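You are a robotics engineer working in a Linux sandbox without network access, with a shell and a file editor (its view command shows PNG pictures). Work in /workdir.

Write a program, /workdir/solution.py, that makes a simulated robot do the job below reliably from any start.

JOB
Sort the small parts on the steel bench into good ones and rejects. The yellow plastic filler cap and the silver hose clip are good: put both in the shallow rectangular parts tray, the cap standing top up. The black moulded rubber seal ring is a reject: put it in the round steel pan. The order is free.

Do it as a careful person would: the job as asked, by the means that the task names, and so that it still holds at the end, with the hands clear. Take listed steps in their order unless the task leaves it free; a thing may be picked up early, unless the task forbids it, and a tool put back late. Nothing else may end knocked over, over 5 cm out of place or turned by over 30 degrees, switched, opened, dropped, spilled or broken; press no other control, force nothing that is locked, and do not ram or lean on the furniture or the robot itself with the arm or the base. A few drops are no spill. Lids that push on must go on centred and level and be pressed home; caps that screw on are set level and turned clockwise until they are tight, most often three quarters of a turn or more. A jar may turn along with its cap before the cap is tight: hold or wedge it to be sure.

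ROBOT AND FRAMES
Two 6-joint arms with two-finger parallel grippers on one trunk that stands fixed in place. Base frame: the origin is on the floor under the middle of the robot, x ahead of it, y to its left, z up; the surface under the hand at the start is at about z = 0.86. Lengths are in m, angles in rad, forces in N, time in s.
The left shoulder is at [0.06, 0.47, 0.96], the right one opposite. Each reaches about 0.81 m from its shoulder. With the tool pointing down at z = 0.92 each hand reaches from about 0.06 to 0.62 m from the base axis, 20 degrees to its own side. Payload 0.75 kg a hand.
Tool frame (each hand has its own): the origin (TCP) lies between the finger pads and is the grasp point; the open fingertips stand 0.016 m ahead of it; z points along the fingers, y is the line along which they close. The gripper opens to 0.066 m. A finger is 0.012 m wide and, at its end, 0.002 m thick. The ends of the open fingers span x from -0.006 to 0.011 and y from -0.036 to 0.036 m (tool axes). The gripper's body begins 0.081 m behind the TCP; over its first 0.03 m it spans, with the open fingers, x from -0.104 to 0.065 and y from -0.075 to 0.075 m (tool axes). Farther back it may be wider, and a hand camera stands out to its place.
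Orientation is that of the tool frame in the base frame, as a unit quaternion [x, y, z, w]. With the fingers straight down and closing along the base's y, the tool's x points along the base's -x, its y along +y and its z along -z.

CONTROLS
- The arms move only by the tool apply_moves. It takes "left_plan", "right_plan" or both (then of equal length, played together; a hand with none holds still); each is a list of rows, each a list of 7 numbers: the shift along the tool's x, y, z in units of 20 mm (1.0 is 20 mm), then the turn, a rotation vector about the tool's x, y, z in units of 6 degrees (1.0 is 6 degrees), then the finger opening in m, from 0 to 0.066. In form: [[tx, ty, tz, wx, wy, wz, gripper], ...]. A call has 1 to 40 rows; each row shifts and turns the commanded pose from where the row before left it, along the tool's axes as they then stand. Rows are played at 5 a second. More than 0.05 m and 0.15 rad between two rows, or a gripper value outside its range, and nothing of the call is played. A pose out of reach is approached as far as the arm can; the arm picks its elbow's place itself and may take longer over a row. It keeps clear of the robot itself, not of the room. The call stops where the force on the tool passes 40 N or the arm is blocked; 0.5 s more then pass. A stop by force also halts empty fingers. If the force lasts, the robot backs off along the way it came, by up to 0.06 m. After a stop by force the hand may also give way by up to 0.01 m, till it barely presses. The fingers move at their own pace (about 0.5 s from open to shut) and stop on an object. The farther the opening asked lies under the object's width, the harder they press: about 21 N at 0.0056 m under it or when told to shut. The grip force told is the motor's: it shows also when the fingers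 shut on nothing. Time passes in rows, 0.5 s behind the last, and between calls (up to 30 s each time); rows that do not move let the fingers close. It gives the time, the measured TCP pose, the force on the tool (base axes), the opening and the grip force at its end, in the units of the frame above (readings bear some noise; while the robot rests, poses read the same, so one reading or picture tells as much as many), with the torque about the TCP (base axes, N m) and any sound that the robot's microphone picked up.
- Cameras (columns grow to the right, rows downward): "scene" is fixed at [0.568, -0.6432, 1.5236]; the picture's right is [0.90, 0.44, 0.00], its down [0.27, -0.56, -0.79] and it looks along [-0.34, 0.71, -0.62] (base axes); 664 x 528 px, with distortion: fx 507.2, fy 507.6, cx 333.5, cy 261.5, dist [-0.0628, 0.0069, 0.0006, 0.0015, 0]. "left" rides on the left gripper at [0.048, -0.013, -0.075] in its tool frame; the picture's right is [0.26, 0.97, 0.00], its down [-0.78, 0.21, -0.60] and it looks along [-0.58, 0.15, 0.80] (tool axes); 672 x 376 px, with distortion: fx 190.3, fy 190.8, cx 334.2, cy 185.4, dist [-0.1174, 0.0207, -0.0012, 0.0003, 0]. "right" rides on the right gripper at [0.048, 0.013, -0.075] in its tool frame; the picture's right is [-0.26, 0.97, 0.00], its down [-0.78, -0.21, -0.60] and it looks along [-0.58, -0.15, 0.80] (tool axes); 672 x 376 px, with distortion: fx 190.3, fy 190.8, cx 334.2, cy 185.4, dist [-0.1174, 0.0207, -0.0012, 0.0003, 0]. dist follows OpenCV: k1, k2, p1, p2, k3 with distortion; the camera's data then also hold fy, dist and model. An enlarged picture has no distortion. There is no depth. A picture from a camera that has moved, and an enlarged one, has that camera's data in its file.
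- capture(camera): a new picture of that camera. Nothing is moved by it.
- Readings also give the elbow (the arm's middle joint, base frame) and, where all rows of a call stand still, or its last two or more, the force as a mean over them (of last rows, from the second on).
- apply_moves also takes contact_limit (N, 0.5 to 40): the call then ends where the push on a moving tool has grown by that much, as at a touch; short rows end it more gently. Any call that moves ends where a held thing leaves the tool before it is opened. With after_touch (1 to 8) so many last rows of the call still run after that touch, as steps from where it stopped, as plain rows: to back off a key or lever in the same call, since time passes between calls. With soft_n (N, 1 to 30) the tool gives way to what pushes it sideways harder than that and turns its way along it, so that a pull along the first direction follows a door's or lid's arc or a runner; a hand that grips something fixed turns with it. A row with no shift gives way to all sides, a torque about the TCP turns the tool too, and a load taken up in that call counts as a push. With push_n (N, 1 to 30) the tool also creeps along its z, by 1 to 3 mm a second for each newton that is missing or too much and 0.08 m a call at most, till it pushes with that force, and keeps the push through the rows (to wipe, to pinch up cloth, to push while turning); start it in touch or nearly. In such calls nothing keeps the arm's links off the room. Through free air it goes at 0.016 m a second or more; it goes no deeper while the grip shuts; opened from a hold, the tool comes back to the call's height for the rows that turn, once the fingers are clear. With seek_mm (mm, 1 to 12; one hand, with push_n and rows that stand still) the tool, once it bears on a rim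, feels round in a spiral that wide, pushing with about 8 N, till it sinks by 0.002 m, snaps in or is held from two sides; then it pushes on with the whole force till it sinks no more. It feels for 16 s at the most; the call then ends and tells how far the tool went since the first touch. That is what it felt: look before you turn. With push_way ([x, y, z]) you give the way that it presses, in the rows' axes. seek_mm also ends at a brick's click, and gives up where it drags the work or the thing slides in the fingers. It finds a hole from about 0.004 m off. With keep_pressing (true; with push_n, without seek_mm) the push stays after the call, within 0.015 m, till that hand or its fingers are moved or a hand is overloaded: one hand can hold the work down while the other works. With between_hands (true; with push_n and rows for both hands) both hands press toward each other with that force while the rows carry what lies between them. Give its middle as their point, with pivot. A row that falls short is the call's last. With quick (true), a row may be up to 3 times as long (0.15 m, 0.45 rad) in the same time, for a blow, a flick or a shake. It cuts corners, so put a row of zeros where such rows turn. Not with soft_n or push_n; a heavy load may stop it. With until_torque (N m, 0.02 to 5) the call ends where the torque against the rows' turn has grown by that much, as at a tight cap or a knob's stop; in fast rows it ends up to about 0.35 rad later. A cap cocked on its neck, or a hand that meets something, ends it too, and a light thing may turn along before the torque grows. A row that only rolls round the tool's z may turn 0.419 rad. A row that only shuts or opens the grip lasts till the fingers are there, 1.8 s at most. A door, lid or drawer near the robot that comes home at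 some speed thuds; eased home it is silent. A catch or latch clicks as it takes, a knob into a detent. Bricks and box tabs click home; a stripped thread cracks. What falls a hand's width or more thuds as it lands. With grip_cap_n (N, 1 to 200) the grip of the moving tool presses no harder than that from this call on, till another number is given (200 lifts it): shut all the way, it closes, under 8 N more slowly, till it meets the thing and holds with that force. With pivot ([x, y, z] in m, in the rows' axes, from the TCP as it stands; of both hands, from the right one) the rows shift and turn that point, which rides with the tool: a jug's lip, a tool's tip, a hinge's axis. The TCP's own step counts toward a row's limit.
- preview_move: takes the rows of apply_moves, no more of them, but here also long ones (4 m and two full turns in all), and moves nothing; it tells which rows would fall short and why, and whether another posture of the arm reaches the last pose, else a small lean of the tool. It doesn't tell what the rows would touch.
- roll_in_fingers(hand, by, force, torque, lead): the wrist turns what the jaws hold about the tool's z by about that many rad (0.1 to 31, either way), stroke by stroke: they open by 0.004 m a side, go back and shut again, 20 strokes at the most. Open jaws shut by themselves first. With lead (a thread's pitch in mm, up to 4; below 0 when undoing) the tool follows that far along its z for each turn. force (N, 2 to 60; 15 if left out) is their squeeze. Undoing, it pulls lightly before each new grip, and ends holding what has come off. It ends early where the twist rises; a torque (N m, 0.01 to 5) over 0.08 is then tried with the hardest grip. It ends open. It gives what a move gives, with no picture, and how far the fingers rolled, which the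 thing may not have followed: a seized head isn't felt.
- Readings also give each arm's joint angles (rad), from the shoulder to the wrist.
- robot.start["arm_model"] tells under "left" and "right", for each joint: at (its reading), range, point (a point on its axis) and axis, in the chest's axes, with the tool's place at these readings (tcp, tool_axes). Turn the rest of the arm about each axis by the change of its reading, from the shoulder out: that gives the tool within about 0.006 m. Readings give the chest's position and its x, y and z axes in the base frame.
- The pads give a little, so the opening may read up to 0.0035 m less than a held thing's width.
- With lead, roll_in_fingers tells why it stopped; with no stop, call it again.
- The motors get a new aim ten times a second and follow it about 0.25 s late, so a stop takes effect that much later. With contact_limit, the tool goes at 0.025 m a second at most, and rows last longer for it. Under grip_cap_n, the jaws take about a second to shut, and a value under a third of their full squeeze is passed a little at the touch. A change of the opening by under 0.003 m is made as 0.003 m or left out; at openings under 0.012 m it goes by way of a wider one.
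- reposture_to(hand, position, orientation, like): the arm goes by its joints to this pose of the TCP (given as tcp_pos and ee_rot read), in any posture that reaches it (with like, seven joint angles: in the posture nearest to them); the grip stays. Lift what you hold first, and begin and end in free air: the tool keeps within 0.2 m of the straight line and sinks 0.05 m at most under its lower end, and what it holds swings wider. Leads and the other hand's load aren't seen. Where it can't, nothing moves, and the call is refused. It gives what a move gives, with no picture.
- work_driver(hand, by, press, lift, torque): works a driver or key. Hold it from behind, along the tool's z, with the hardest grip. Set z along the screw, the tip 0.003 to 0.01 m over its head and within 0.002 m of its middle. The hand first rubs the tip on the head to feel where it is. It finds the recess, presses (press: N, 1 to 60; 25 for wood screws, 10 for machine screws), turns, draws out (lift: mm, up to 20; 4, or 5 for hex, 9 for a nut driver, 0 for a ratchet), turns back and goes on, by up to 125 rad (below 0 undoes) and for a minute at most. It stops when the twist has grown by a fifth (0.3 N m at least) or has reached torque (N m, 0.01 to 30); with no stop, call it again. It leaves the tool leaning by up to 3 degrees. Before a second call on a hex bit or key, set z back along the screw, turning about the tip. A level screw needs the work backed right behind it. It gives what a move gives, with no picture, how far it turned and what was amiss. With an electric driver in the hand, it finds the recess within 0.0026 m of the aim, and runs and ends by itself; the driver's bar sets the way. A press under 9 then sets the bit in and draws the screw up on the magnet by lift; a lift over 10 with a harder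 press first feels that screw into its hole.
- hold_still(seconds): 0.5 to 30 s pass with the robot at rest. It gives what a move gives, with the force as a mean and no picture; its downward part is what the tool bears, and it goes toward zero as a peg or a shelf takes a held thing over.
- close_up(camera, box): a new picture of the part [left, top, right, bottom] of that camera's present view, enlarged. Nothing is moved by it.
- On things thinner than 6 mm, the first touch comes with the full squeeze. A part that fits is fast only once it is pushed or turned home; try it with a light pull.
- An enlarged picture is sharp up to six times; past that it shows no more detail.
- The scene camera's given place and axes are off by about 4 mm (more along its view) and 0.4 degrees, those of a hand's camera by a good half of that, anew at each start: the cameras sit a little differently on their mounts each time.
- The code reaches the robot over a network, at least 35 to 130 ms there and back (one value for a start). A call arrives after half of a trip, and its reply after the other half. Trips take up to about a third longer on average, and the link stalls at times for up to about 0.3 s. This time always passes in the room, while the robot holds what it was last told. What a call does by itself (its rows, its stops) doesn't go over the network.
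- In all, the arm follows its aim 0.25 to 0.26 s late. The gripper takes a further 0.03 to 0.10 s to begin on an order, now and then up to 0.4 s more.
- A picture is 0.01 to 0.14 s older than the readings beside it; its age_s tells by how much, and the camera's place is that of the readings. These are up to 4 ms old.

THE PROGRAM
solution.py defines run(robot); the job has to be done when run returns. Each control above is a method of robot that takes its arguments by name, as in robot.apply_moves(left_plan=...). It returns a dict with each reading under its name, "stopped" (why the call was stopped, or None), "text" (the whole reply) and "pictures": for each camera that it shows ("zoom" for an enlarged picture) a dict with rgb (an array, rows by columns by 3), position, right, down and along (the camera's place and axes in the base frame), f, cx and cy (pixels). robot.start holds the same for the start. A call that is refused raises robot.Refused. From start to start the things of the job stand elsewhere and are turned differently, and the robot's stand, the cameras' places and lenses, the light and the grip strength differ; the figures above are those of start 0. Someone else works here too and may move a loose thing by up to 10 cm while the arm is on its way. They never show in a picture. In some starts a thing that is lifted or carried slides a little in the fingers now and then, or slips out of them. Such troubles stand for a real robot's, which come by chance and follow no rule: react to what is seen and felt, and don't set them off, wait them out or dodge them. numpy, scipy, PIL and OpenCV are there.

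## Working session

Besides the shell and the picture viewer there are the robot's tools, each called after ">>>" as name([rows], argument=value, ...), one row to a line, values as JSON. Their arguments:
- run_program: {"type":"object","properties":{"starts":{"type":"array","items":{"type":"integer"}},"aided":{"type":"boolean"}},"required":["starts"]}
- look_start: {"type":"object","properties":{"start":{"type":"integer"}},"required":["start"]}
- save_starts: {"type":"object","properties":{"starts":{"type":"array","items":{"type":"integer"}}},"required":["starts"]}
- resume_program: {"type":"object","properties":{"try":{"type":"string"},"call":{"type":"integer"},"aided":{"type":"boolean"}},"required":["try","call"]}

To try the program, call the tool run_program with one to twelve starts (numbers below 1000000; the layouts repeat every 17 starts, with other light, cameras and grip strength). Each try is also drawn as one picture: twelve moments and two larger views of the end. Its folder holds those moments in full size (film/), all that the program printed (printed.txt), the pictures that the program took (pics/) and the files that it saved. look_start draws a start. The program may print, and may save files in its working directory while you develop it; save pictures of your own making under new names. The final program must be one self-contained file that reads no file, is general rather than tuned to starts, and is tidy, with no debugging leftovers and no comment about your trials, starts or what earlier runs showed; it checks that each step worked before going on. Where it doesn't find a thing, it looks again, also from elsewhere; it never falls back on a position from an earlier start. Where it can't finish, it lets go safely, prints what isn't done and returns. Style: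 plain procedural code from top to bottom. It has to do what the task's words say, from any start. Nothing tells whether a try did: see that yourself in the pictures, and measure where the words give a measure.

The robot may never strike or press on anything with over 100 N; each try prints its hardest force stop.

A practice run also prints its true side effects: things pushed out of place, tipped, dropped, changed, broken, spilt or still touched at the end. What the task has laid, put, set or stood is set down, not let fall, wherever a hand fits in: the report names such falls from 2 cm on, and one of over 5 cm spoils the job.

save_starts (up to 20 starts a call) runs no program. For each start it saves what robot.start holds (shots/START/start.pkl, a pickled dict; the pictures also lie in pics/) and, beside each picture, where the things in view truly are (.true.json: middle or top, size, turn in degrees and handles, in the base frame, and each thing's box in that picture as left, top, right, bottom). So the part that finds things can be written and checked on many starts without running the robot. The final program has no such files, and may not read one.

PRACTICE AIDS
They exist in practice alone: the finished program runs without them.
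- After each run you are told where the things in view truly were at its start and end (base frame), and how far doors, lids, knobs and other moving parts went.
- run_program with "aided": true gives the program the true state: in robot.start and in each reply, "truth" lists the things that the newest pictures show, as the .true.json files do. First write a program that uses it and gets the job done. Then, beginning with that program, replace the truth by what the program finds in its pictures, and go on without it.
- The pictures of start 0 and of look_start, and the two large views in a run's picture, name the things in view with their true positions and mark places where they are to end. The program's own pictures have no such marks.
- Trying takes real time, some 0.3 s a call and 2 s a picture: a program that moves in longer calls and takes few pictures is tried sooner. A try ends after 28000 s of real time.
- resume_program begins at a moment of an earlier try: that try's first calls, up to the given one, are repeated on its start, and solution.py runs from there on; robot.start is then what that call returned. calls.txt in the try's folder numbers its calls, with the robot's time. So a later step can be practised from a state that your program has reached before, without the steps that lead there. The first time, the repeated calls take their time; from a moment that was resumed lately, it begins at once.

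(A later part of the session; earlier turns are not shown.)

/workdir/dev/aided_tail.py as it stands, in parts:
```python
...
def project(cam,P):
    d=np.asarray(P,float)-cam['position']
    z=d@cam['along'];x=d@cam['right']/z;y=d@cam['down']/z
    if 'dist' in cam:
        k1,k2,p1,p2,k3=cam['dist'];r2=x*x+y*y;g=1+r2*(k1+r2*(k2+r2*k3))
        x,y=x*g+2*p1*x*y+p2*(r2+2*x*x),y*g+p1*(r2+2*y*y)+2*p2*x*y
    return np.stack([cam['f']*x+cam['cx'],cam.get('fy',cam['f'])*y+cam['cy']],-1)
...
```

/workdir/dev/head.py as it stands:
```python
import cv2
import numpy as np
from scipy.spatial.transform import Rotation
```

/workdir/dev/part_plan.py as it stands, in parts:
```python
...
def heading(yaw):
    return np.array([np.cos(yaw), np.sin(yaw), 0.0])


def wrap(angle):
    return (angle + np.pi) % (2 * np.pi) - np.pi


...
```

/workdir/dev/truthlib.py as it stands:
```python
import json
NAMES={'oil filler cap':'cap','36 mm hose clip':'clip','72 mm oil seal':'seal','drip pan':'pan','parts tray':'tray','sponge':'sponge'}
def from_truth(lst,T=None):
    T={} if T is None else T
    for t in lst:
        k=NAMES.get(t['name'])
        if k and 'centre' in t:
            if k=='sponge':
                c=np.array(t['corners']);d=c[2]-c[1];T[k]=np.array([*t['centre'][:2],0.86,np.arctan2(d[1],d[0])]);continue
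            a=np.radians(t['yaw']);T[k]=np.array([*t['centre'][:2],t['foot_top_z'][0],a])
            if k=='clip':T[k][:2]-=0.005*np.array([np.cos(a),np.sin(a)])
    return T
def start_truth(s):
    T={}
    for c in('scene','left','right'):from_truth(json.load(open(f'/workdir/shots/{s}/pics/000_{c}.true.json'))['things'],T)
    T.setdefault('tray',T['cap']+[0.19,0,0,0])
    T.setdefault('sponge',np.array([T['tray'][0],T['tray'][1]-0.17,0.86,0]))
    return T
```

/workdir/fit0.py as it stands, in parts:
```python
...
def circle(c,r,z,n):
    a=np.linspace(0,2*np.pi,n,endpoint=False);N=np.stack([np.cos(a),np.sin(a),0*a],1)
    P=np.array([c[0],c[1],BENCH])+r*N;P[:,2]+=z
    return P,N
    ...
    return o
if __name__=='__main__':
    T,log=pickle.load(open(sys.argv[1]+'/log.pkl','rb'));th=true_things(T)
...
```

```bash
cd /workdir/dev; cat > dump.py <<'E'
import sys,pickle,cv2,numpy as np
# usage: out cols  run:tag:name[:k] ...
ims=[]
for a in sys.argv[3:]:
    run,tag,name,*k=a.split(':')
    L=[e for e in pickle.load(open(f'/workdir/runs/{run}/log.pkl','rb')) if e['tag']==tag and (not name or e['name']==name)]
    im=L[int(k[0]) if k else -1]['pic']['rgb'][...,::-1]
    s=min(500/im.shape[1],400/im.shape[0]);ims.append(cv2.resize(im,None,fx=s,fy=s,interpolation=cv2.INTER_AREA))
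c=int(sys.argv[2]);h=max(i.shape[0] for i in ims)
M=np.zeros((h*((len(ims)+c-1)//c),500*c,3),np.uint8)
for k,i in enumerate(ims):M[h*(k//c):h*(k//c)+i.shape[0],500*(k%c):500*(k%c)+i.shape[1]]=i
cv2.imwrite(sys.argv[1],M)
E
python3 dump.py /tmp/a.png 3 006_start103:{hover1,goalhand,after}:clip 006_start111:{hover1,goalhand,after}:clip; grep -B7 -A5 -i 'force\|block' ../runs/006_start111/trace.txt | cut -c1-220; grep -B8 -A2 -m1 'gap 0.003' ../runs/006_start103/trace.txt
```

```text
88.5 right n=1 [0.5309, -0.0473, 0.8809] gap 0.0035 gf 33.4 F [-18.9, -16.5, 1.1]  
89.2 right n=1 [0.5299, -0.0479, 0.8809] gap 0.0035 gf 32.6 F [-22.0, -19.5, 0.2]  
90.8 right n=3 [0.5345, -0.0514, 0.8823] gap 0.0464 gf 0.1 F [-0.2, -3.4, 5.4]  
92.2 right n=4 [0.5294, -0.0492, 0.9136] gap 0.0467 gf 0.0 F [-19.1, -15.8, -6.4]  
93.0 right n=1 [0.5318, -0.0494, 0.9177] gap 0.0467 gf 0.1 F [-12.2, -9.3, -8.6]  
93.9 right n=2 [0.5335, -0.0515, 0.9336] gap 0.0467 gf 0.0 F [-2.6, -1.1, -9.1]  
94.7 right n=1 [0.5351, -0.0516, 0.9464] gap 0.0467 gf 0.1 F [-2.2, -0.5, -8.9]  
95.8 right n=3 [0.5349, -0.0506, 0.9528] gap 0.0656 gf 0.1 F [12.7, 11.3, 5.1] stopped in row 2 (right hand): the force on the tool passed its limit at 40 N (the readings are from after the stop); the commanded pose is n
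97.1 right n=3 [0.53, -0.0545, 0.9768] gap 0.0656 gf 0.0 F [-9.8, -7.6, -8.2]  
97.8 right n=1 [0.5319, -0.0556, 0.984] gap 0.0656 gf 0.0 F [-4.2, -4.4, -9.1]  
98.7 right n=1 [0.5313, -0.0553, 0.9906] gap 0.0656 gf 0.0 F [10.0, 7.7, -1.9]  
102.6 right n=17 [0.259, -0.5337, 1.1154] gap 0.0656 gf 0.0 F [1.5, -0.8, -9.0]  
== seal {'name': 'seal', 'hand': 'left', 'lean': np.float64(0.0), 'yaw': np.float64(-0.7930693460575543), 'shift': -0.03, 'width': 0.012, 'gap': 0.033, 'cost': np.float64(0.007615435494667714), 'room': np.float64(0.02520
57.5 right n=1 [0.405, -0.1355, 0.9405] gap 0.0559 gf 0.1 F [3.0, 5.8, 5.4]  
58.8 right n=2 [0.4036, -0.1354, 0.9029] gap 0.0559 gf 0.1 F [2.8, 4.1, 6.2]  
60.0 right n=2 [0.4044, -0.1348, 0.8896] gap 0.0559 gf 0.0 F [2.7, 4.4, 6.4]  
60.8 right n=1 [0.4051, -0.1357, 0.8839] gap 0.0559 gf 0.0 F [2.5, 4.4, 6.2]  
61.7 right n=1 [0.4056, -0.1359, 0.883] gap 0.0563 gf 0.7 F [0.6, 4.1, 7.8]  
62.5 right n=1 [0.4055, -0.1358, 0.8827] gap 0.0563 gf 0.7 F [-1.8, 0.4, 11.1]  
63.4 right n=1 [0.4054, -0.1359, 0.8825] gap 0.0561 gf 0.2 F [-2.5, -3.8, 12.1]  
64.2 right n=1 [0.4031, -0.1363, 0.878] gap 0.0559 gf 0.1 F [-2.4, -2.5, 5.9]  
65.9 right n=3 [0.4023, -0.1376, 0.876] gap 0.0039 gf 33.0 F [-0.9, -0.1, 5.3]  
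67.3 right n=4 [0.3993, -0.1409, 0.9018] gap 0.0039 gf 33.2 F [-1.9, -3.2, -9.9]  
68.3 right n=2 [0.4025, -0.1379, 0.9216] gap 0.0039 gf 32.7 F [0.5, 3.4, -6.8]  
```

View /tmp/a.png

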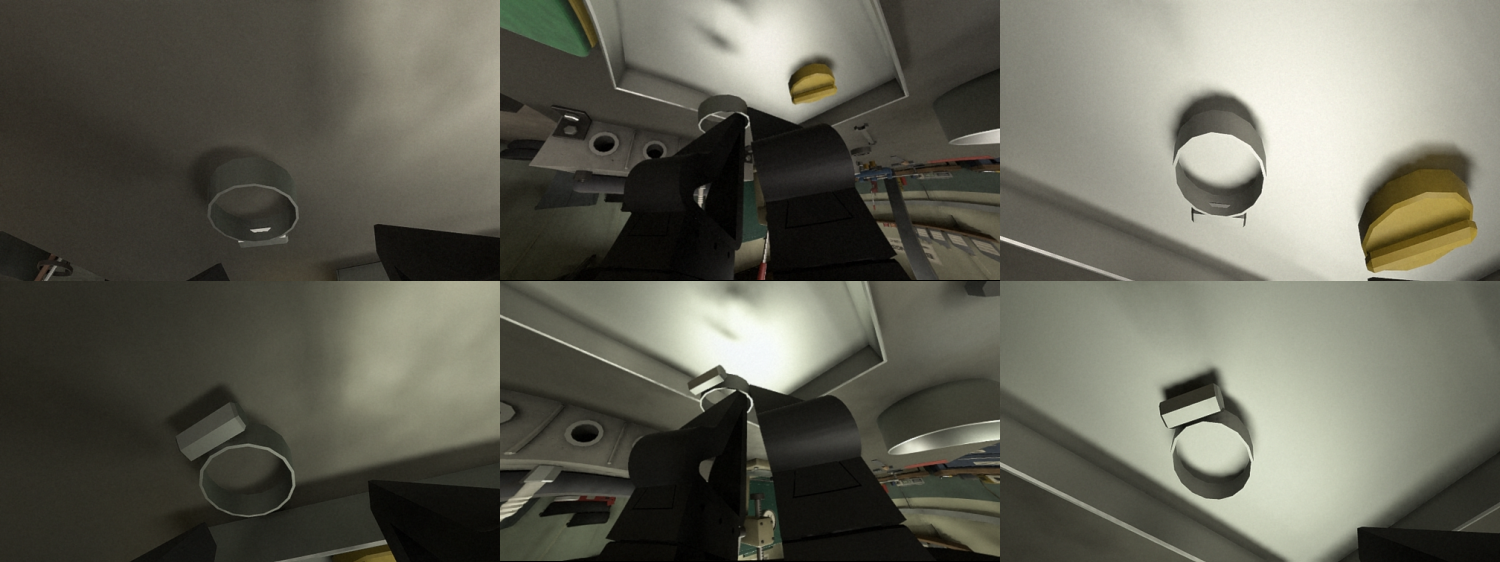

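```bash
cd /workdir/dev; cat > part_see.py <<'E'


# Level edges of each thing: radius or half sides, height, where it shows (1 on the side that faces
# the camera, -1 on the far side, 0 all round) and its step from inside out (1 down, -1 up, 0 either).
EDGES = {
    "cap": [(0.0234, 0.0, 1, 1), (0.0234, 0.0142, -1, 1)],
    "clip": [(0.0172, 0.012, 0, 0), (0.0177, 0.0, 1, 0), (0.0167, 0.0, -1, 0)],
    "seal": [(0.0356, 0.0, 1, -1), (0.0356, 0.010, -1, -1), (0.0237, 0.0, -1, 1), (0.0237, 0.008, 1, 1)],
    "pan": [(0.0755, 0.065, 0, 0), (0.072, 0.0, 1, 0), (0.069, 0.003, -1, 0)],
    "tray": [((0.1295, 0.0795), 0.030, 0, 0), ((0.13, 0.08), 0.0, 1, 0), ((0.128, 0.078), 0.003, -1, 0)],
    "sponge": [((0.044, 0.029), 0.032, 0, 1)],
}
# The bar on a part (the cap's rib, the clip's screw housing): distance from the centre, height of its axis, half length.
BARS = {"cap": (0.0, 0.021, 0.018), "clip": (0.021, 0.006, 0.011)}


def project(picture, points):
    d = points - picture["position"]
    depth = np.maximum(d @ picture["along"], 0.005)
    x, y = d @ picture["right"] / depth, d @ picture["down"] / depth
    if "dist" in picture:
        k1, k2, p1, p2, k3 = picture["dist"]
        r2 = x * x + y * y
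        gain = 1 + r2 * (k1 + r2 * (k2 + r2 * k3))
        x, y = x * gain + 2 * p1 * x * y + p2 * (r2 + 2 * x * x), y * gain + p1 * (r2 + 2 * y * y) + 2 * p2 * x * y
    return np.stack([picture["f"] * x + picture["cx"], picture.get("fy", picture["f"]) * y + picture["cy"]], -1)


def pixel_size(picture, point):
    return np.linalg.norm(point - picture["position"]) / picture["f"]


def shade(picture, name, blur):
    """The picture in the one channel that shows this thing best."""
    rgb = cv2.GaussianBlur(picture["rgb"].astype(np.float32), (0, 0), max(blur, 0.5)) + 8
    r, g, b = rgb.transpose(2, 0, 1)
    if name == "cap":
        return 2 * (np.minimum(r, 1.15 * g) - b) / rgb.max(2)
    if name == "sponge":
        return 2 * (g - np.maximum(r, b)) / rgb.max(2)
    return np.log(rgb.mean(2))


def sample(picture, image, points):
    """The image's values at a two-dimensional array of points, NaN outside the picture."""
    uv = np.clip(project(picture, points), -9, 9999).astype(np.float32)
    return cv2.remap(image, uv[..., 0], uv[..., 1], cv2.INTER_LINEAR, borderValue=np.nan)


def edge_points(size, height):
    """Points round a circle or rectangle and their outward normals."""
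    if np.isscalar(size):
        normals = np.array([heading(a) for a in np.linspace(0, 2 * np.pi, 72, endpoint=False)])
        return size * normals + [0, 0, height], normals
    points, normals = [], []
    for k in range(4):
        out, half = size[k % 2], size[1 - k % 2] - 0.006
        for s in np.linspace(-half, half, int(half / 0.003)):
            normals.append(heading(k * np.pi / 2))
            points.append(out * normals[-1] + s * heading((k + 1) * np.pi / 2) + [0, 0, height])
    return np.array(points), np.array(normals)


def candidates(picture, name, centre, half, count):
    """The places and turns in a window of a level surface at which the thing's edges match best."""
    size = np.max(EDGES[name][0][0])
    cell = max(size / 45, 0.5 * pixel_size(picture, centre), 0.0006)
    pad = int(1.25 * size / cell) + 2
    xs, ys = [c + cell * np.arange(-int(h / cell) - pad, int(h / cell) + pad + 1) for c, h in zip(centre, half)]
    image = shade(picture, name, 0.5 * cell / pixel_size(picture, centre))
    fields = []
    for _, height, _, _ in EDGES[name]:
        grid = np.stack(np.broadcast_arrays(xs[None], ys[:, None], centre[2] + height), -1)
        gy, gx = np.nan_to_num(np.gradient(sample(picture, image, grid)))
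        field = cv2.GaussianBlur(np.dstack([gx * gx - gy * gy, 2 * gx * gy, gx * gx + gy * gy]), (0, 0), 1.0)
        fields.append(field[..., :2] / (field[..., 2:] + 0.025 ** 2))
    best, best_yaw = np.full(fields[0].shape[:2], -9.0), np.zeros(fields[0].shape[:2])
    for yaw in [0.0] if np.isscalar(EDGES[name][0][0]) else np.radians(np.arange(0, 180, 3)):
        axes = Rotation.from_euler("z", yaw).as_matrix()
        score = 0
        for field, (outline, height, side, _) in zip(fields, EDGES[name]):
            points, normals = (v @ axes.T for v in edge_points(outline, height))
            shown = side * (normals @ (picture["position"] - centre)) >= 0
            cols, rows = np.round(points[shown, :2] / cell).astype(int).T + pad
            nx, ny = normals[shown, :2].T
            for k, weights in enumerate([nx * nx - ny * ny, 2 * nx * ny]):
                kernel = np.zeros((2 * pad + 1, 2 * pad + 1), np.float32)
                np.add.at(kernel, (rows, cols), weights / len(points))
                score = score + cv2.filter2D(field[..., k], -1, kernel)
        best_yaw[score > best] = yaw
        best = np.maximum(best, score)
    best, best_yaw, xs, ys = best[pad:-pad, pad:-pad], best_yaw[pad:-pad, pad:-pad], xs[pad:-pad], ys[pad:-pad]
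    found = []
    for _ in range(count):
        row, col = np.unravel_index(best.argmax(), best.shape)
        found.append(np.array([xs[col], ys[row], centre[2], best_yaw[row, col], best[row, col]]))
        best[np.hypot(xs[None] - xs[col], ys[:, None] - ys[row]) < min(size, 0.02)] = -9
    return found


def edge_strength(picture, image, points, normals, offsets, width, sign):
    """For each point and each offset along its normal: how strong an edge or bright line crosses there."""
    at = lambda d: sample(picture, image, points[:, None] + normals[:, None] * (offsets + d)[None, :, None])
    step = at(-width) - at(width)
    if sign:
        return sign * step
    return np.maximum(np.abs(step), 2 * (at(0) - np.maximum(at(2 * width), at(-2 * width))))


def fit(picture, name, guess, play=0.0):
    """Draws the thing's edges onto those in the picture. Play lets its height and tilt change too."""
    centre, axes = guess[:3].copy(), Rotation.from_euler("z", guess[3]).as_matrix()
    pixel = pixel_size(picture, centre)
    width = max(0.0006, 0.9 * pixel)
    image = shade(picture, name, 0.5 * width / pixel)
    stiffness = np.diag([0.01, 0.01, 0.008 * play + 1e-5, 0.06 * play + 1e-5, 0.06 * play + 1e-5, 0.1]) ** -2 if False else np.diag(1 / np.array([0.01, 0.01, 0.008 * play + 1e-5, 0.06 * play + 1e-5, 0.06 * play + 1e-5, 0.1]) ** 2)
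    total = np.zeros(6)
    for span in (4, 4, 3, 3, 2, 2, 1.5, 1.5):
        offsets = np.linspace(-span, span, 25) * width
        rows, misses, weights, proofs = [], [], [], []
        for outline, height, side, sign in EDGES[name]:
            points, normals = (v @ axes.T for v in edge_points(outline, height))
            points += centre
            sight = picture["position"] - points
            shown = side * np.sum(normals * sight, 1) >= 0
            if not shown.any():
                continue
            points, normals, sight = points[shown], normals[shown], sight[shown]
            along = np.cross(axes[:, 2], normals)
            strength = np.nan_to_num(edge_strength(picture, image, points, normals, offsets, width, sign))
            peak = strength.argmax(1)
            seen = points + normals * offsets[peak, None]
            across = np.cross(picture["position"] - seen, along)
            across /= np.linalg.norm(across, axis=1, keepdims=True)
            rows.append(np.hstack([across, np.cross(points - centre, across)]))
            misses.append(np.sum(across * (seen - points), 1))
            weights.append(np.clip(strength.max(1) / 0.12, 0, 1) * (peak > 0) * (peak < len(offsets) - 1))
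            lengthwise = np.nan_to_num(np.abs(edge_strength(picture, image, seen, along, np.zeros(1), width, 1)[:, 0]))
            proofs.append(np.clip((strength.max(1) - 1.5 * lengthwise) / (0.2 if sign else 0.08), 0, 1) * (weights[-1] > 0))
        rows, misses, weights = np.vstack(rows), np.concatenate(misses), np.concatenate(weights)
        change = np.zeros(6)
        for _ in range(4):
            trust = weights / (1 + ((misses - rows @ change) / (0.3 * span * width)) ** 2) / (2 * width) ** 2
            change = np.linalg.solve(rows.T @ (rows * trust[:, None]) + stiffness, rows.T @ (trust * misses) - stiffness @ total)
        total += change
        centre += change[:3]
        axes = Rotation.from_rotvec(change[3:]).as_matrix() @ axes
    return np.array([*centre, np.arctan2(axes[1, 0], axes[0, 0])]), np.concatenate(proofs).mean(), axes[:, 2], [p.mean() for p in proofs]


def bar_turn(picture, name, part):
    """The direction in which the part's six-sided bar lies from its centre, and how clearly it shows."""
    distance, height, half = BARS[name]
    width = max(0.0005, 0.9 * pixel_size(picture, part[:3]))
    image = shade(picture, "steel", 0.5 * width / pixel_size(picture, part[:3]))
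    yaws = np.radians(np.arange(0, 360, 3))
    scores = []
    for yaw in yaws:
        out, along = heading(yaw), heading(yaw + np.pi / 2)
        lines = []
        for corner in np.radians([0, 60, 120] if name == "clip" else [0, 60, 120, 180]):
            middle = part[:3] + out * (distance + 0.0053 * np.cos(corner)) + [0, 0, height + 0.0053 * np.sin(corner)]
            lines.append(middle + np.linspace(-0.85, 0.85, 12)[:, None] * half * along)
        points = np.vstack(lines)
        step = edge_strength(picture, image, points, np.tile(out, (len(points), 1)), np.linspace(-1.5, 1.5, 7) * width, width, 1)
        step = np.abs(np.clip(np.nan_to_num(step) / 0.12, -1, 1).reshape(len(lines), 12, -1).mean(1))
        scores.append(step.max(1).mean())
    scores = np.convolve(np.tile(scores, 3), np.ones(3) / 3, "same")[len(yaws):-len(yaws)]
    return yaws[scores.argmax()], scores.max(), np.median(scores)
E
sed -i 's/np.diag(\[0.01, 0.01, 0.008 \* play + 1e-5, 0.06 \* play + 1e-5, 0.06 \* play + 1e-5, 0.1\]) \*\* -2 if False else //' part_see.py
cat > mk.sh <<'E'
cat head.py part_plan.py part_see.py truthlib.py > M.py
E
sh mk.sh; cat > t_coarse.py <<'E'
from M import *
import pickle,time,sys
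np.set_printoptions(precision=2,suppress=True,linewidth=200)
for s in map(int,sys.argv[1:]):
    pic=pickle.load(open(f'/workdir/shots/{s}/start.pkl','rb'))['pictures']['scene'];T=start_truth(s);o=f'{s:3d}';t0=time.time()
    for n in EDGES:
        C=candidates(pic,n,np.array([0.47,0.06,0.86]),(0.28,0.54),6)
        d=[np.linalg.norm(c[:2]-T[n][:2]) for c in C];k=int(np.argmin(d))
        if d[k]>0.025:o+=f' |{n} MISS';continue
        p,sc,_,_=fit(pic,n,C[k]);oth=max(fit(pic,n,c)[1] for c,dd in zip(C,d) if dd>0.025)
        o+=f" |{n} #{k} {C[k][4]:.2f}/{C[1 if k==0 else 0][4]:.2f} {sc:.2f}/{oth:.2f}"+(" %.0f,%.0f"%tuple((p-T[n])[:2]*1000) if n in('cap','clip','pan','tray') else '')
    print(o,'%.0fs'%(time.time()-t0))
E
python3 t_coarse.py $(seq 0 16)
```

```text
  0 |cap #0 0.80/0.40 0.65/0.48 1,7 |clip #0 1.34/1.07 0.80/0.70 4,3 |seal #0 1.67/0.93 0.68/0.50 |pan #0 1.38/0.55 0.79/0.32 2,11 |tray #1 1.37/1.59 0.55/0.57 5,-9 |sponge #0 0.58/0.40 0.51/0.44 8s
  1 |cap #0 0.91/0.35 0.96/0.34 4,3 |clip #0 1.31/1.14 0.62/0.45 6,3 |seal #0 1.90/0.64 0.98/0.34 |pan #0 1.43/0.69 0.58/0.30 8,2 |tray #0 1.58/1.24 0.84/0.51 5,2 |sponge #0 0.66/0.36 0.48/0.41 8s
  2 |cap #0 0.91/0.45 0.97/0.38 -7,16 |clip #0 1.44/1.19 0.82/0.65 -4,13 |seal #2 0.70/1.91 0.99/0.99 |pan #0 1.38/0.56 0.80/0.29 -6,19 |tray #2 1.13/1.64 0.60/0.60 -3,-12 |sponge #0 0.73/0.35 0.50/0.43 7s
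  3 |cap #0 0.87/0.51 0.92/0.44 -0,3 |clip #1 1.36/1.47 0.73/0.73 3,4 |seal #0 1.89/1.19 0.94/0.33 |pan #0 1.41/0.62 0.73/0.34 -1,2 |tray #0 1.55/1.11 0.75/0.54 1,4 |sponge #0 0.81/0.44 0.52/0.13 8s
  4 |cap #0 0.87/0.34 0.80/0.25 -4,10 |clip #0 1.17/0.98 0.80/0.46 -4,13 |seal #0 1.89/0.62 0.99/0.25 |pan #0 1.25/0.87 0.57/0.30 1,8 |tray #0 1.66/1.40 0.51/0.46 -4,9 |sponge #1 0.38/0.66 0.43/0.43 8s
  5 |cap #0 0.85/0.55 0.92/0.45 -4,-6 |clip #1 1.24/1.43 0.71/0.67 -1,-5 |seal #0 1.90/1.20 0.85/0.43 |pan #0 1.30/0.52 0.70/0.33 -4,-11 |tray #0 1.39/1.26 0.69/0.56 -2,-6 |sponge #0 0.83/0.47 0.50/0.19 7s
  6 |cap #0 0.89/0.63 0.99/0.51 8,3 |clip #4 1.16/1.62 0.57/0.79 -0,1 |seal #0 1.89/1.28 0.96/0.42 |pan #0 1.43/0.78 0.73/0.35 9,3 |tray #0 1.53/1.46 0.84/0.59 8,3 |sponge #0 0.79/0.42 0.50/0.17 8s
  7 |cap #0 0.88/0.64 0.94/0.51 -12,-8 |clip #2 1.21/1.72 0.70/0.74 -8,-9 |seal #4 0.76/1.90 0.40/0.31 |pan #0 1.54/0.69 0.85/0.34 -10,-5 |tray #0 1.61/1.53 0.82/0.51 -8,-9 |sponge #0 0.52/0.36 0.49/0.41 8s
  8 |cap #0 0.85/0.39 0.83/0.29 -6,-3 |clip #0 1.54/1.05 0.91/0.50 -5,-3 |seal #0 1.92/0.70 1.00/0.26 |pan #0 1.32/0.65 0.68/0.28 -5,-2 |tray #0 1.68/1.43 0.84/0.62 -5,-2 |sponge #0 0.69/0.37 0.52/0.40 9s
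  9 |cap #0 0.86/0.35 0.88/0.24 -3,7 |clip #0 1.38/1.18 0.77/0.70 -0,4 |seal #0 1.72/0.96 0.76/0.44 |pan #0 1.25/0.56 0.74/0.28 -2,10 |tray #1 1.23/1.39 0.63/0.56 -2,-3 |sponge #0 0.54/0.38 0.51/0.11 8s
 10 |cap #0 0.85/0.35 0.89/0.27 1,-7 |clip #0 1.44/1.10 0.88/0.67 1,-7 |seal #4 0.62/1.77 0.21/0.38 |pan #0 1.24/0.65 0.62/0.24 6,-18 |tray #0 1.48/1.33 0.59/0.51 -0,-8 |sponge #0 0.56/0.47 0.49/0.40 8s
 11 |cap #0 0.79/0.61 0.90/0.42 -6,-5 |clip #1 1.51/1.60 0.88/0.70 -7,-4 |seal #0 1.89/1.26 0.93/0.28 |pan #0 1.44/0.75 0.60/0.32 -0,-6 |tray #0 1.67/1.52 0.71/0.50 -6,-6 |sponge #0 0.68/0.39 0.52/0.38 8s
 12 |cap #0 0.89/0.59 0.83/0.54 -11,6 |clip #0 1.42/1.39 0.64/0.74 -9,3 |seal #5 0.64/1.84 0.37/0.40 |pan #0 1.32/0.65 0.79/0.33 -9,8 |tray #0 1.67/1.36 0.87/0.65 -8,4 |sponge #0 0.69/0.36 0.51/0.42 7s
 13 |cap #0 0.88/0.57 0.98/0.55 -9,3 |clip #1 1.43/1.51 0.87/0.67 -6,1 |seal #0 1.91/1.28 0.92/0.32 |pan #0 1.50/0.78 0.74/0.35 -5,1 |tray #0 1.48/1.44 0.81/0.61 -6,-1 |sponge #0 0.79/0.46 0.50/0.25 8s
 14 |cap #0 0.83/0.34 0.83/0.30 2,11 |clip #0 1.27/0.99 0.68/0.56 7,7 |seal #0 1.77/0.64 0.73/0.29 |pan #2 0.47/1.17 0.65/0.29 -0,16 |tray #0 1.39/1.19 0.72/0.47 5,7 |sponge #0 0.51/0.39 0.51/0.44 8s
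 15 |cap #0 0.76/0.32 0.66/0.33 -16,1 |clip #1 1.10/1.22 0.69/0.53 -13,3 |seal #0 1.88/0.75 0.95/0.35 |pan #0 1.44/0.69 0.62/0.23 -9,3 |tray #5 0.99/1.41 0.31/0.45 2,-4 |sponge #1 0.36/0.58 0.44/0.40 8s
 16 |cap #0 0.91/0.53 0.93/0.59 0,-7 |clip #4 1.25/1.65 0.62/0.80 -3,-9 |seal #0 1.87/1.27 0.93/0.36 |pan #0 1.28/0.66 0.54/0.28 3,-13 |tray #0 1.63/1.28 0.82/0.50 1,-6 |sponge #0 0.87/0.40 0.51/0.21 8s
```

```bash
cd /workdir/dev; sed -i 's/"sponge": \[((0.044, 0.029), 0.032, 0, 1)\]/"sponge": [((0.044, 0.029), 0.032, -1, 1), ((0.045, 0.03), 0.024, 1, 1)]/' part_see.py; sh mk.sh; cat > t_zoom.py <<'E'
from M import *
import pickle,time,sys,glob
np.set_printoptions(precision=2,suppress=True,linewidth=200)
for f in sorted(glob.glob('/workdir/runs/*/log.pkl'))[3:]:
    L=pickle.load(open(f,'rb'));print(f.split('/')[3])
    oc=[];oo=[];op=[];os_=[]
    for e in L:
        if e['tag'] not in('szoom','other'):continue
        pic=e['pic'];n=e['name']
        c=e['T'][n][:3] if n in e['T'] else np.array([*[t for t in e['raw'] if t['name']==n][0]['centre'][:2],0.86])
        C=candidates(pic,'clip',c,(0.03,0.03),1)[0];p,sc,_,ps=fit(pic,'clip',C);y,b,m=bar_turn(pic,'clip',p)
        s=f"{C[4]:.2f} {sc:.2f} {np.array(ps)} b{b:.2f}/{m:.2f}"
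        if n=='clip':oc.append(s+" dy%.0f"%np.degrees(wrap(y-e['T'][n][3])))
        else: oo.append(f"{n[-6:]} {C[4]:.2f} {sc:.2f} t{ps[0]:.2f} b{b:.2f}")
        if n in('cap','seal'):
            C=candidates(pic,n,c,(0.03,0.03),1)[0];p,sc,_,ps=fit(pic,n,C)
            if n=='cap':y,b,m=bar_turn(pic,n,p);op.append(f"{sc:.2f} b{b:.2f}/{m:.2f}")
            else: os_.append(f"{C[4]:.2f} {sc:.2f}")
    print('  clip',' | '.join(oc));print('  not ',' | '.join(oo));print('  cap ',' | '.join(op),'  seal',' | '.join(os_))
E
python3 t_zoom.py
```

```text
005_start4
  clip 1.35 0.77 [1.   0.63 0.44] b0.92/0.24 dy-1 | 1.13 0.70 [0.89 0.55 0.47] b0.61/0.16 dy-2
  not  cap 0.65 0.36 t0.36 b0.63 | seal 0.98 0.37 t0.47 b0.78 | cap 0.68 0.33 t0.31 b0.53 | seal 0.97 0.35 t0.25 b0.76
  cap  0.92 b0.82/0.17 | 0.89 b0.64/0.10   seal 1.81 0.81 | 1.92 1.00
006_start102
  clip 1.34 0.68 [0.99 0.45 0.31] b0.77/0.28 dy-1 | 1.38 0.76 [1.   0.72 0.32] b0.62/0.26 dy44
  not  cap 0.81 0.34 t0.38 b0.95 | seal 0.72 0.22 t0.21 b0.79 | earing 1.18 0.33 t0.43 b0.74 | cap 0.58 0.28 t0.36 b0.64 | seal 0.25 0.16 t0.20 b0.91
  cap  0.68 b0.52/0.18 | 0.63 b0.84/0.16   seal 1.69 0.66 | 0.33 0.16
006_start103
  clip 1.27 0.72 [1.   0.53 0.35] b0.85/0.24 dy-2 | 1.18 0.65 [0.92 0.43 0.33] b0.70/0.21 dy1
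  not  cap 0.67 0.35 t0.35 b0.67 | seal 0.98 0.43 t0.33 b0.83 | cap 0.61 0.36 t0.37 b0.53 | seal 1.02 0.38 t0.49 b0.73
  cap  0.92 b0.76/0.15 | 0.93 b0.62/0.12   seal 1.82 0.89 | 1.92 0.99
006_start104
  clip 1.31 0.70 [1.   0.44 0.38] b1.00/0.26 dy0 | 1.30 0.74 [1.   0.69 0.28] b0.31/0.23 dy150
  not  cap 0.73 0.34 t0.39 b0.96 | seal 0.92 0.35 t0.49 b0.62 | cap 0.83 0.30 t0.34 b0.67 | seal 0.57 0.34 t0.34 b0.50
  cap  0.93 b0.46/0.15 | 0.92 b0.69/0.13   seal 1.74 0.81 | 0.49 0.07
006_start107
  clip 1.37 0.76 [1.   0.83 0.22] b0.83/0.24 dy1 | 1.15 0.73 [0.97 0.66 0.33] b0.46/0.19 dy-2
  not  cap 0.60 0.25 t0.25 b0.58 | seal 0.75 0.30 t0.50 b0.82 | cap 0.59 0.34 t0.32 b0.60 | seal 0.23 0.25 t0.19 b0.28
  cap  0.87 b0.57/0.13 | 0.90 b0.53/0.11   seal 1.80 0.75 | 0.21 0.06
006_start108
  clip 1.17 0.73 [1.   0.45 0.48] b0.86/0.22 dy0 | 1.03 0.63 [0.83 0.3  0.56] b0.45/0.16 dy-18
  not  cap 0.60 0.28 t0.28 b0.45 | seal 0.73 0.34 t0.12 b0.48 | cap 0.57 0.29 t0.25 b0.45 | seal 0.78 0.27 t0.39 b0.57
  cap  0.90 b0.83/0.15 | 0.89 b0.55/0.09   seal 1.49 0.49 | 0.89 0.49
006_start109
  clip 1.40 0.71 [0.99 0.6  0.29] b0.82/0.30 dy-1 | 1.54 0.83 [0.94 0.79 0.64] b0.98/0.29 dy0
  not  cap 0.64 0.31 t0.31 b0.59 | seal 1.04 0.34 t0.45 b0.73 | cap 0.68 0.24 t0.28 b0.55 | seal 0.80 0.33 t0.46 b0.54
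  cap  0.93 b0.83/0.15 | 0.91 b0.63/0.16   seal 1.78 0.89 | 0.69 0.45
006_start111
  clip 1.42 0.71 [0.94 0.58 0.37] b0.94/0.25 dy-1 | 1.34 0.69 [0.96 0.51 0.34] b0.96/0.21 dy1
  not  cap 0.83 0.37 t0.39 b0.95 | seal 1.10 0.39 t0.42 b0.77 | earing 1.29 0.44 t0.50 b0.89 | cap 0.63 0.21 t0.17 b0.51 | seal 0.96 0.39 t0.16 b0.91
  cap  0.99 b0.59/0.15 | 0.91 b0.67/0.13   seal 1.77 0.73 | 1.34 0.59
```

```bash
cd /workdir/dev; cat > t_hand.py <<'E'
from M import *
import pickle,time,sys,glob
np.set_printoptions(precision=1,suppress=True,linewidth=200,formatter={'float':lambda v:'%5.1f'%v})
for f in sorted(glob.glob('/workdir/runs/*/log.pkl'))[3:]:
    L=pickle.load(open(f,'rb'));o={}
    for e in L:
        if e['tag'] not in('hover0','hover1','after'):continue
        pic=e['pic'];n=e['name'];c=e['T'][n][:3];h=e['camera']
        C=candidates(pic,n,c,(0.025,0.025),1)[0];p,sc,up,ps=fit(pic,n,C,1.0)
        R=Rotation.from_quat(e['now'][h+'_ee_rot']).as_matrix();Y=R[:,1];X=np.cross(Y,[0,0,1])
        d=(p[:3]-c)*1000
        s=f"{np.array([d@X,d@Y,d[2]])} t{np.degrees(np.array([up@X,up@Y]))} {sc:.2f}"
        if n!='seal' :y,b,m=bar_turn(pic,n,p);s+=" %3.0f"%np.degrees(wrap(y-e['T'][n][3]) if n=='clip' else wrap(2*(y-e['T'][n][3]-np.pi/2))/2)
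        else:s+='    '
        o.setdefault(n,{})[e['tag']]=s
    for n in o:print(f.split('/')[3][-3:],n[:3],' | '.join(o[n].values()))
E
python3 t_hand.py
```

```text
rt4 cap [-11.7  -8.1   1.5] t[ -0.7  -0.9] 0.43   3 | [ -9.2  -7.0  -1.6] t[ -0.3  -1.0] 0.41   6 | [  6.2  -9.9  -2.8] t[  0.2   1.6] 0.79   2
rt4 cli [  2.5 -11.2  -7.7] t[  0.6   1.3] 0.66   2 | [  1.5  -9.8  -5.5] t[ -1.5   0.1] 0.60 173 | [-10.2  -5.8  -2.3] t[  4.6  -2.6] 0.56   1
rt4 sea [ -0.9  -5.3  -2.0] t[  1.0   0.3] 0.49     | [ -0.3  -3.3  -3.8] t[ -1.0   1.4] 0.41     | [  0.3  -2.2   1.3] t[  0.4   0.7] 0.86    
102 cap [  3.5   0.0   1.4] t[  0.0  -0.2] 0.92   0 | [  2.8   0.1   0.9] t[  0.2  -0.0] 0.92   0 | [  1.4   1.3   1.1] t[ -0.3  -0.1] 0.93   0
102 cli [ -0.7   2.7   1.2] t[ -2.0  -0.5] 0.71  -1 | [ -0.7   2.4   0.6] t[ -2.2  -0.5] 0.72  -1 | [  2.3  -1.4   0.2] t[ -2.6   1.1] 0.74  -1
102 sea [  0.1   1.4   1.6] t[  0.7  -2.0] 0.50     | [  0.7   0.7  -1.4] t[  1.6  -0.9] 0.35     | [  1.0   4.8  -3.7] t[  1.0  -0.1] 0.88    
103 cap [ -3.3   3.2  -2.9] t[  1.0   0.7] 0.89   0 | [ -2.8   3.8  -3.0] t[  1.3   0.8] 0.89   0 | [  3.6   6.7  -5.2] t[  0.5   0.0] 0.91   1
103 cli [ -6.3 -10.8  -0.3] t[ -1.1  -0.7] 0.55 -155 | [  3.3 -16.5   1.9] t[  1.7  -0.6] 0.55 133 | [ -7.4  -0.1  -1.4] t[  0.0  -0.9] 0.59 -167
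103 sea [ -3.1   4.3  -2.3] t[  2.0   0.2] 0.67     | [ -1.6   5.5  -3.1] t[  0.7   0.3] 0.52     | [ -1.5   3.1  -3.2] t[  2.0   0.4] 0.86    
104 cap [  6.4  11.6  -1.2] t[  0.1  -0.5] 0.90  -5 | [  6.1   9.0  -2.0] t[  0.2  -1.4] 0.89  -5 | [  7.3  10.3  -2.8] t[ -0.2  -1.0] 0.90  -2
104 cli [  0.2   9.0  -7.9] t[  2.6  -3.3] 0.74  -3 | [ -6.0   2.9  -2.9] t[  0.2  -0.9] 0.51  -3 | [  5.0   6.0   1.6] t[  1.8  -2.6] 0.66  -3
104 sea [ -0.9  14.7   0.1] t[  1.4   1.2] 0.46     | [ -0.2  10.2  -0.9] t[  1.3  -0.6] 0.43     | [ -1.5  14.0  -3.7] t[  1.0  -4.2] 0.81    
107 cap [ -5.8  -2.5   7.2] t[  0.1   1.1] 0.92   3 | [ -6.1  -0.9   7.2] t[ -0.1   1.1] 0.90   3 | [ -6.6  -1.7   1.8] t[  0.3   0.5] 0.86   3
107 cli [  2.2  -0.1   3.2] t[  1.6   0.1] 0.58   4 | [  2.9   2.2   2.6] t[  1.1   0.6] 0.40   4 | [ -4.2  -0.6   7.1] t[ -2.2   1.7] 0.73   4
107 sea [ -1.5  -9.0   0.6] t[  0.4   0.1] 0.40     | [  2.1  -5.7  -3.3] t[  0.8   0.8] 0.43     | [ -0.9  -6.2   7.1] t[ -1.2   2.5] 0.78    
108 cap [ -5.3   5.2   1.2] t[  0.0  -0.4] 0.92  -6 | [ -4.8   2.9   0.8] t[  0.1  -0.6] 0.90  -6 | [ -4.4   1.5   1.4] t[ -0.2   0.2] 0.93  -4
108 cli [ -6.5   2.0  -0.5] t[  0.6  -2.6] 0.75  -3 | [ -4.2  -0.7  -0.7] t[  1.1  -3.0] 0.76  -6 | [ -3.8   3.9   1.1] t[ -0.8  -3.1] 0.74  -3
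108 sea [  2.5  -4.0   0.2] t[  1.6   3.1] 0.55     | [  3.0  -4.8  -1.6] t[ -0.5   1.0] 0.43     | [ -1.8  -5.4   3.5] t[ -0.6   0.5] 0.81    
109 cap [  1.1  -5.5  -2.5] t[  1.2   0.4] 0.90   0 | [  1.8  -4.9  -2.1] t[  0.8   0.7] 0.87   0 | [  8.3  -4.4   0.1] t[  0.0   0.3] 0.87  -1
109 cli [  4.5  -5.2  -3.0] t[  0.3   0.0] 0.70  -1 | [  6.7  -5.0  -3.2] t[ -0.1   1.3] 0.70   2 | [  4.6  -3.3  -4.3] t[  0.2  -0.1] 0.70 -147
109 sea [  4.5  -8.2   2.4] t[ -0.9   1.2] 0.64     | [  3.2  -5.9   1.6] t[ -0.9   2.1] 0.56     | [  5.7  -7.2   0.7] t[ -1.5   2.4] 0.87    
111 cap [-12.2  -1.1  -0.5] t[  0.1  -0.3] 0.90   0 | [-11.0  -2.8  -1.0] t[  0.3  -0.9] 0.92   0 | [ -6.9  -7.1  -1.5] t[ -0.3  -0.2] 0.92   0
111 cli [ -7.2 -12.1  -5.4] t[  3.2  -0.9] 0.75 161 | [ -3.4 -13.8  -5.4] t[  3.4  -0.6] 0.81 -178 | [ -9.4  -0.1  -6.2] t[ -0.0  -2.4] 0.78  -2
111 sea [ -2.8   2.0  -1.4] t[  1.2   0.1] 0.49     | [ -0.2   5.9  -3.0] t[ -0.4  -2.6] 0.40     | [ -1.4   2.4  -0.2] t[  2.1   0.1] 0.92    
```

```bash
cd /workdir/dev; cat > ov.py <<'E'
from M import *
import sys,pickle
def draw(pic,n,p,up,yaw=None):
    im=np.clip(255*(pic['rgb'][...,::-1]/255.)**0.7,0,255).astype(np.uint8).copy()
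    A=Rotation.from_rotvec(np.cross([0,0,1],up)).as_matrix()@Rotation.from_euler('z',p[3]).as_matrix()
    for o,h,side,sg in EDGES[n]:
        P,N=(v@A.T for v in edge_points(o,h));P=P+p[:3];ok=side*np.sum(N*(pic['position']-P),1)>=0
        for q in project(pic,P[ok])[::2]:cv2.circle(im,tuple(np.round(q).astype(int)),1,(0,0,255),-1)
    if yaw is not None:cv2.circle(im,tuple(np.round(project(pic,p[:3]+0.021*heading(yaw)+[0,0,0.011])).astype(int)),3,(0,255,0),-1)
    return im
def mont(ims,c,out,W=500):
    ims=[cv2.resize(i,None,fx=W/i.shape[1],fy=W/i.shape[1],interpolation=cv2.INTER_AREA) for i in ims];h=max(i.shape[0] for i in ims)
    M=np.zeros((h*((len(ims)+c-1)//c),W*c,3),np.uint8)
    for k,i in enumerate(ims):M[h*(k//c):h*(k//c)+i.shape[0],W*(k%c):W*(k%c)+i.shape[1]]=i
    cv2.imwrite(out,M)
if __name__=='__main__':
  ims=[]
  for a in sys.argv[1:]:
    run,tag,n=a.split(':')
    e=[e for e in pickle.load(open(f'/workdir/runs/{run}/log.pkl','rb')) if e['tag']==tag and e['name']==n][-1]
    pic=e['pic'];C=candidates(pic,n,e['T'][n][:3],(0.025,0.025),1)[0];p,sc,up,ps=fit(pic,n,C,1.0)
    ims.append(draw(pic,n,p,up,bar_turn(pic,n,p)[0] if n=='clip' else None))
  mont(ims,3,'/tmp/a.png')
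E
python3 ov.py 005_start4:hover0:cap 005_start4:hover0:seal 006_start102:hover1:seal 006_start107:hover0:seal 006_start103:hover0:clip 006_start103:hover1:clip 006_start104:hover1:clip 006_start107:hover1:clip 006_start111:hover0:clip
```

```text
(no output)
```

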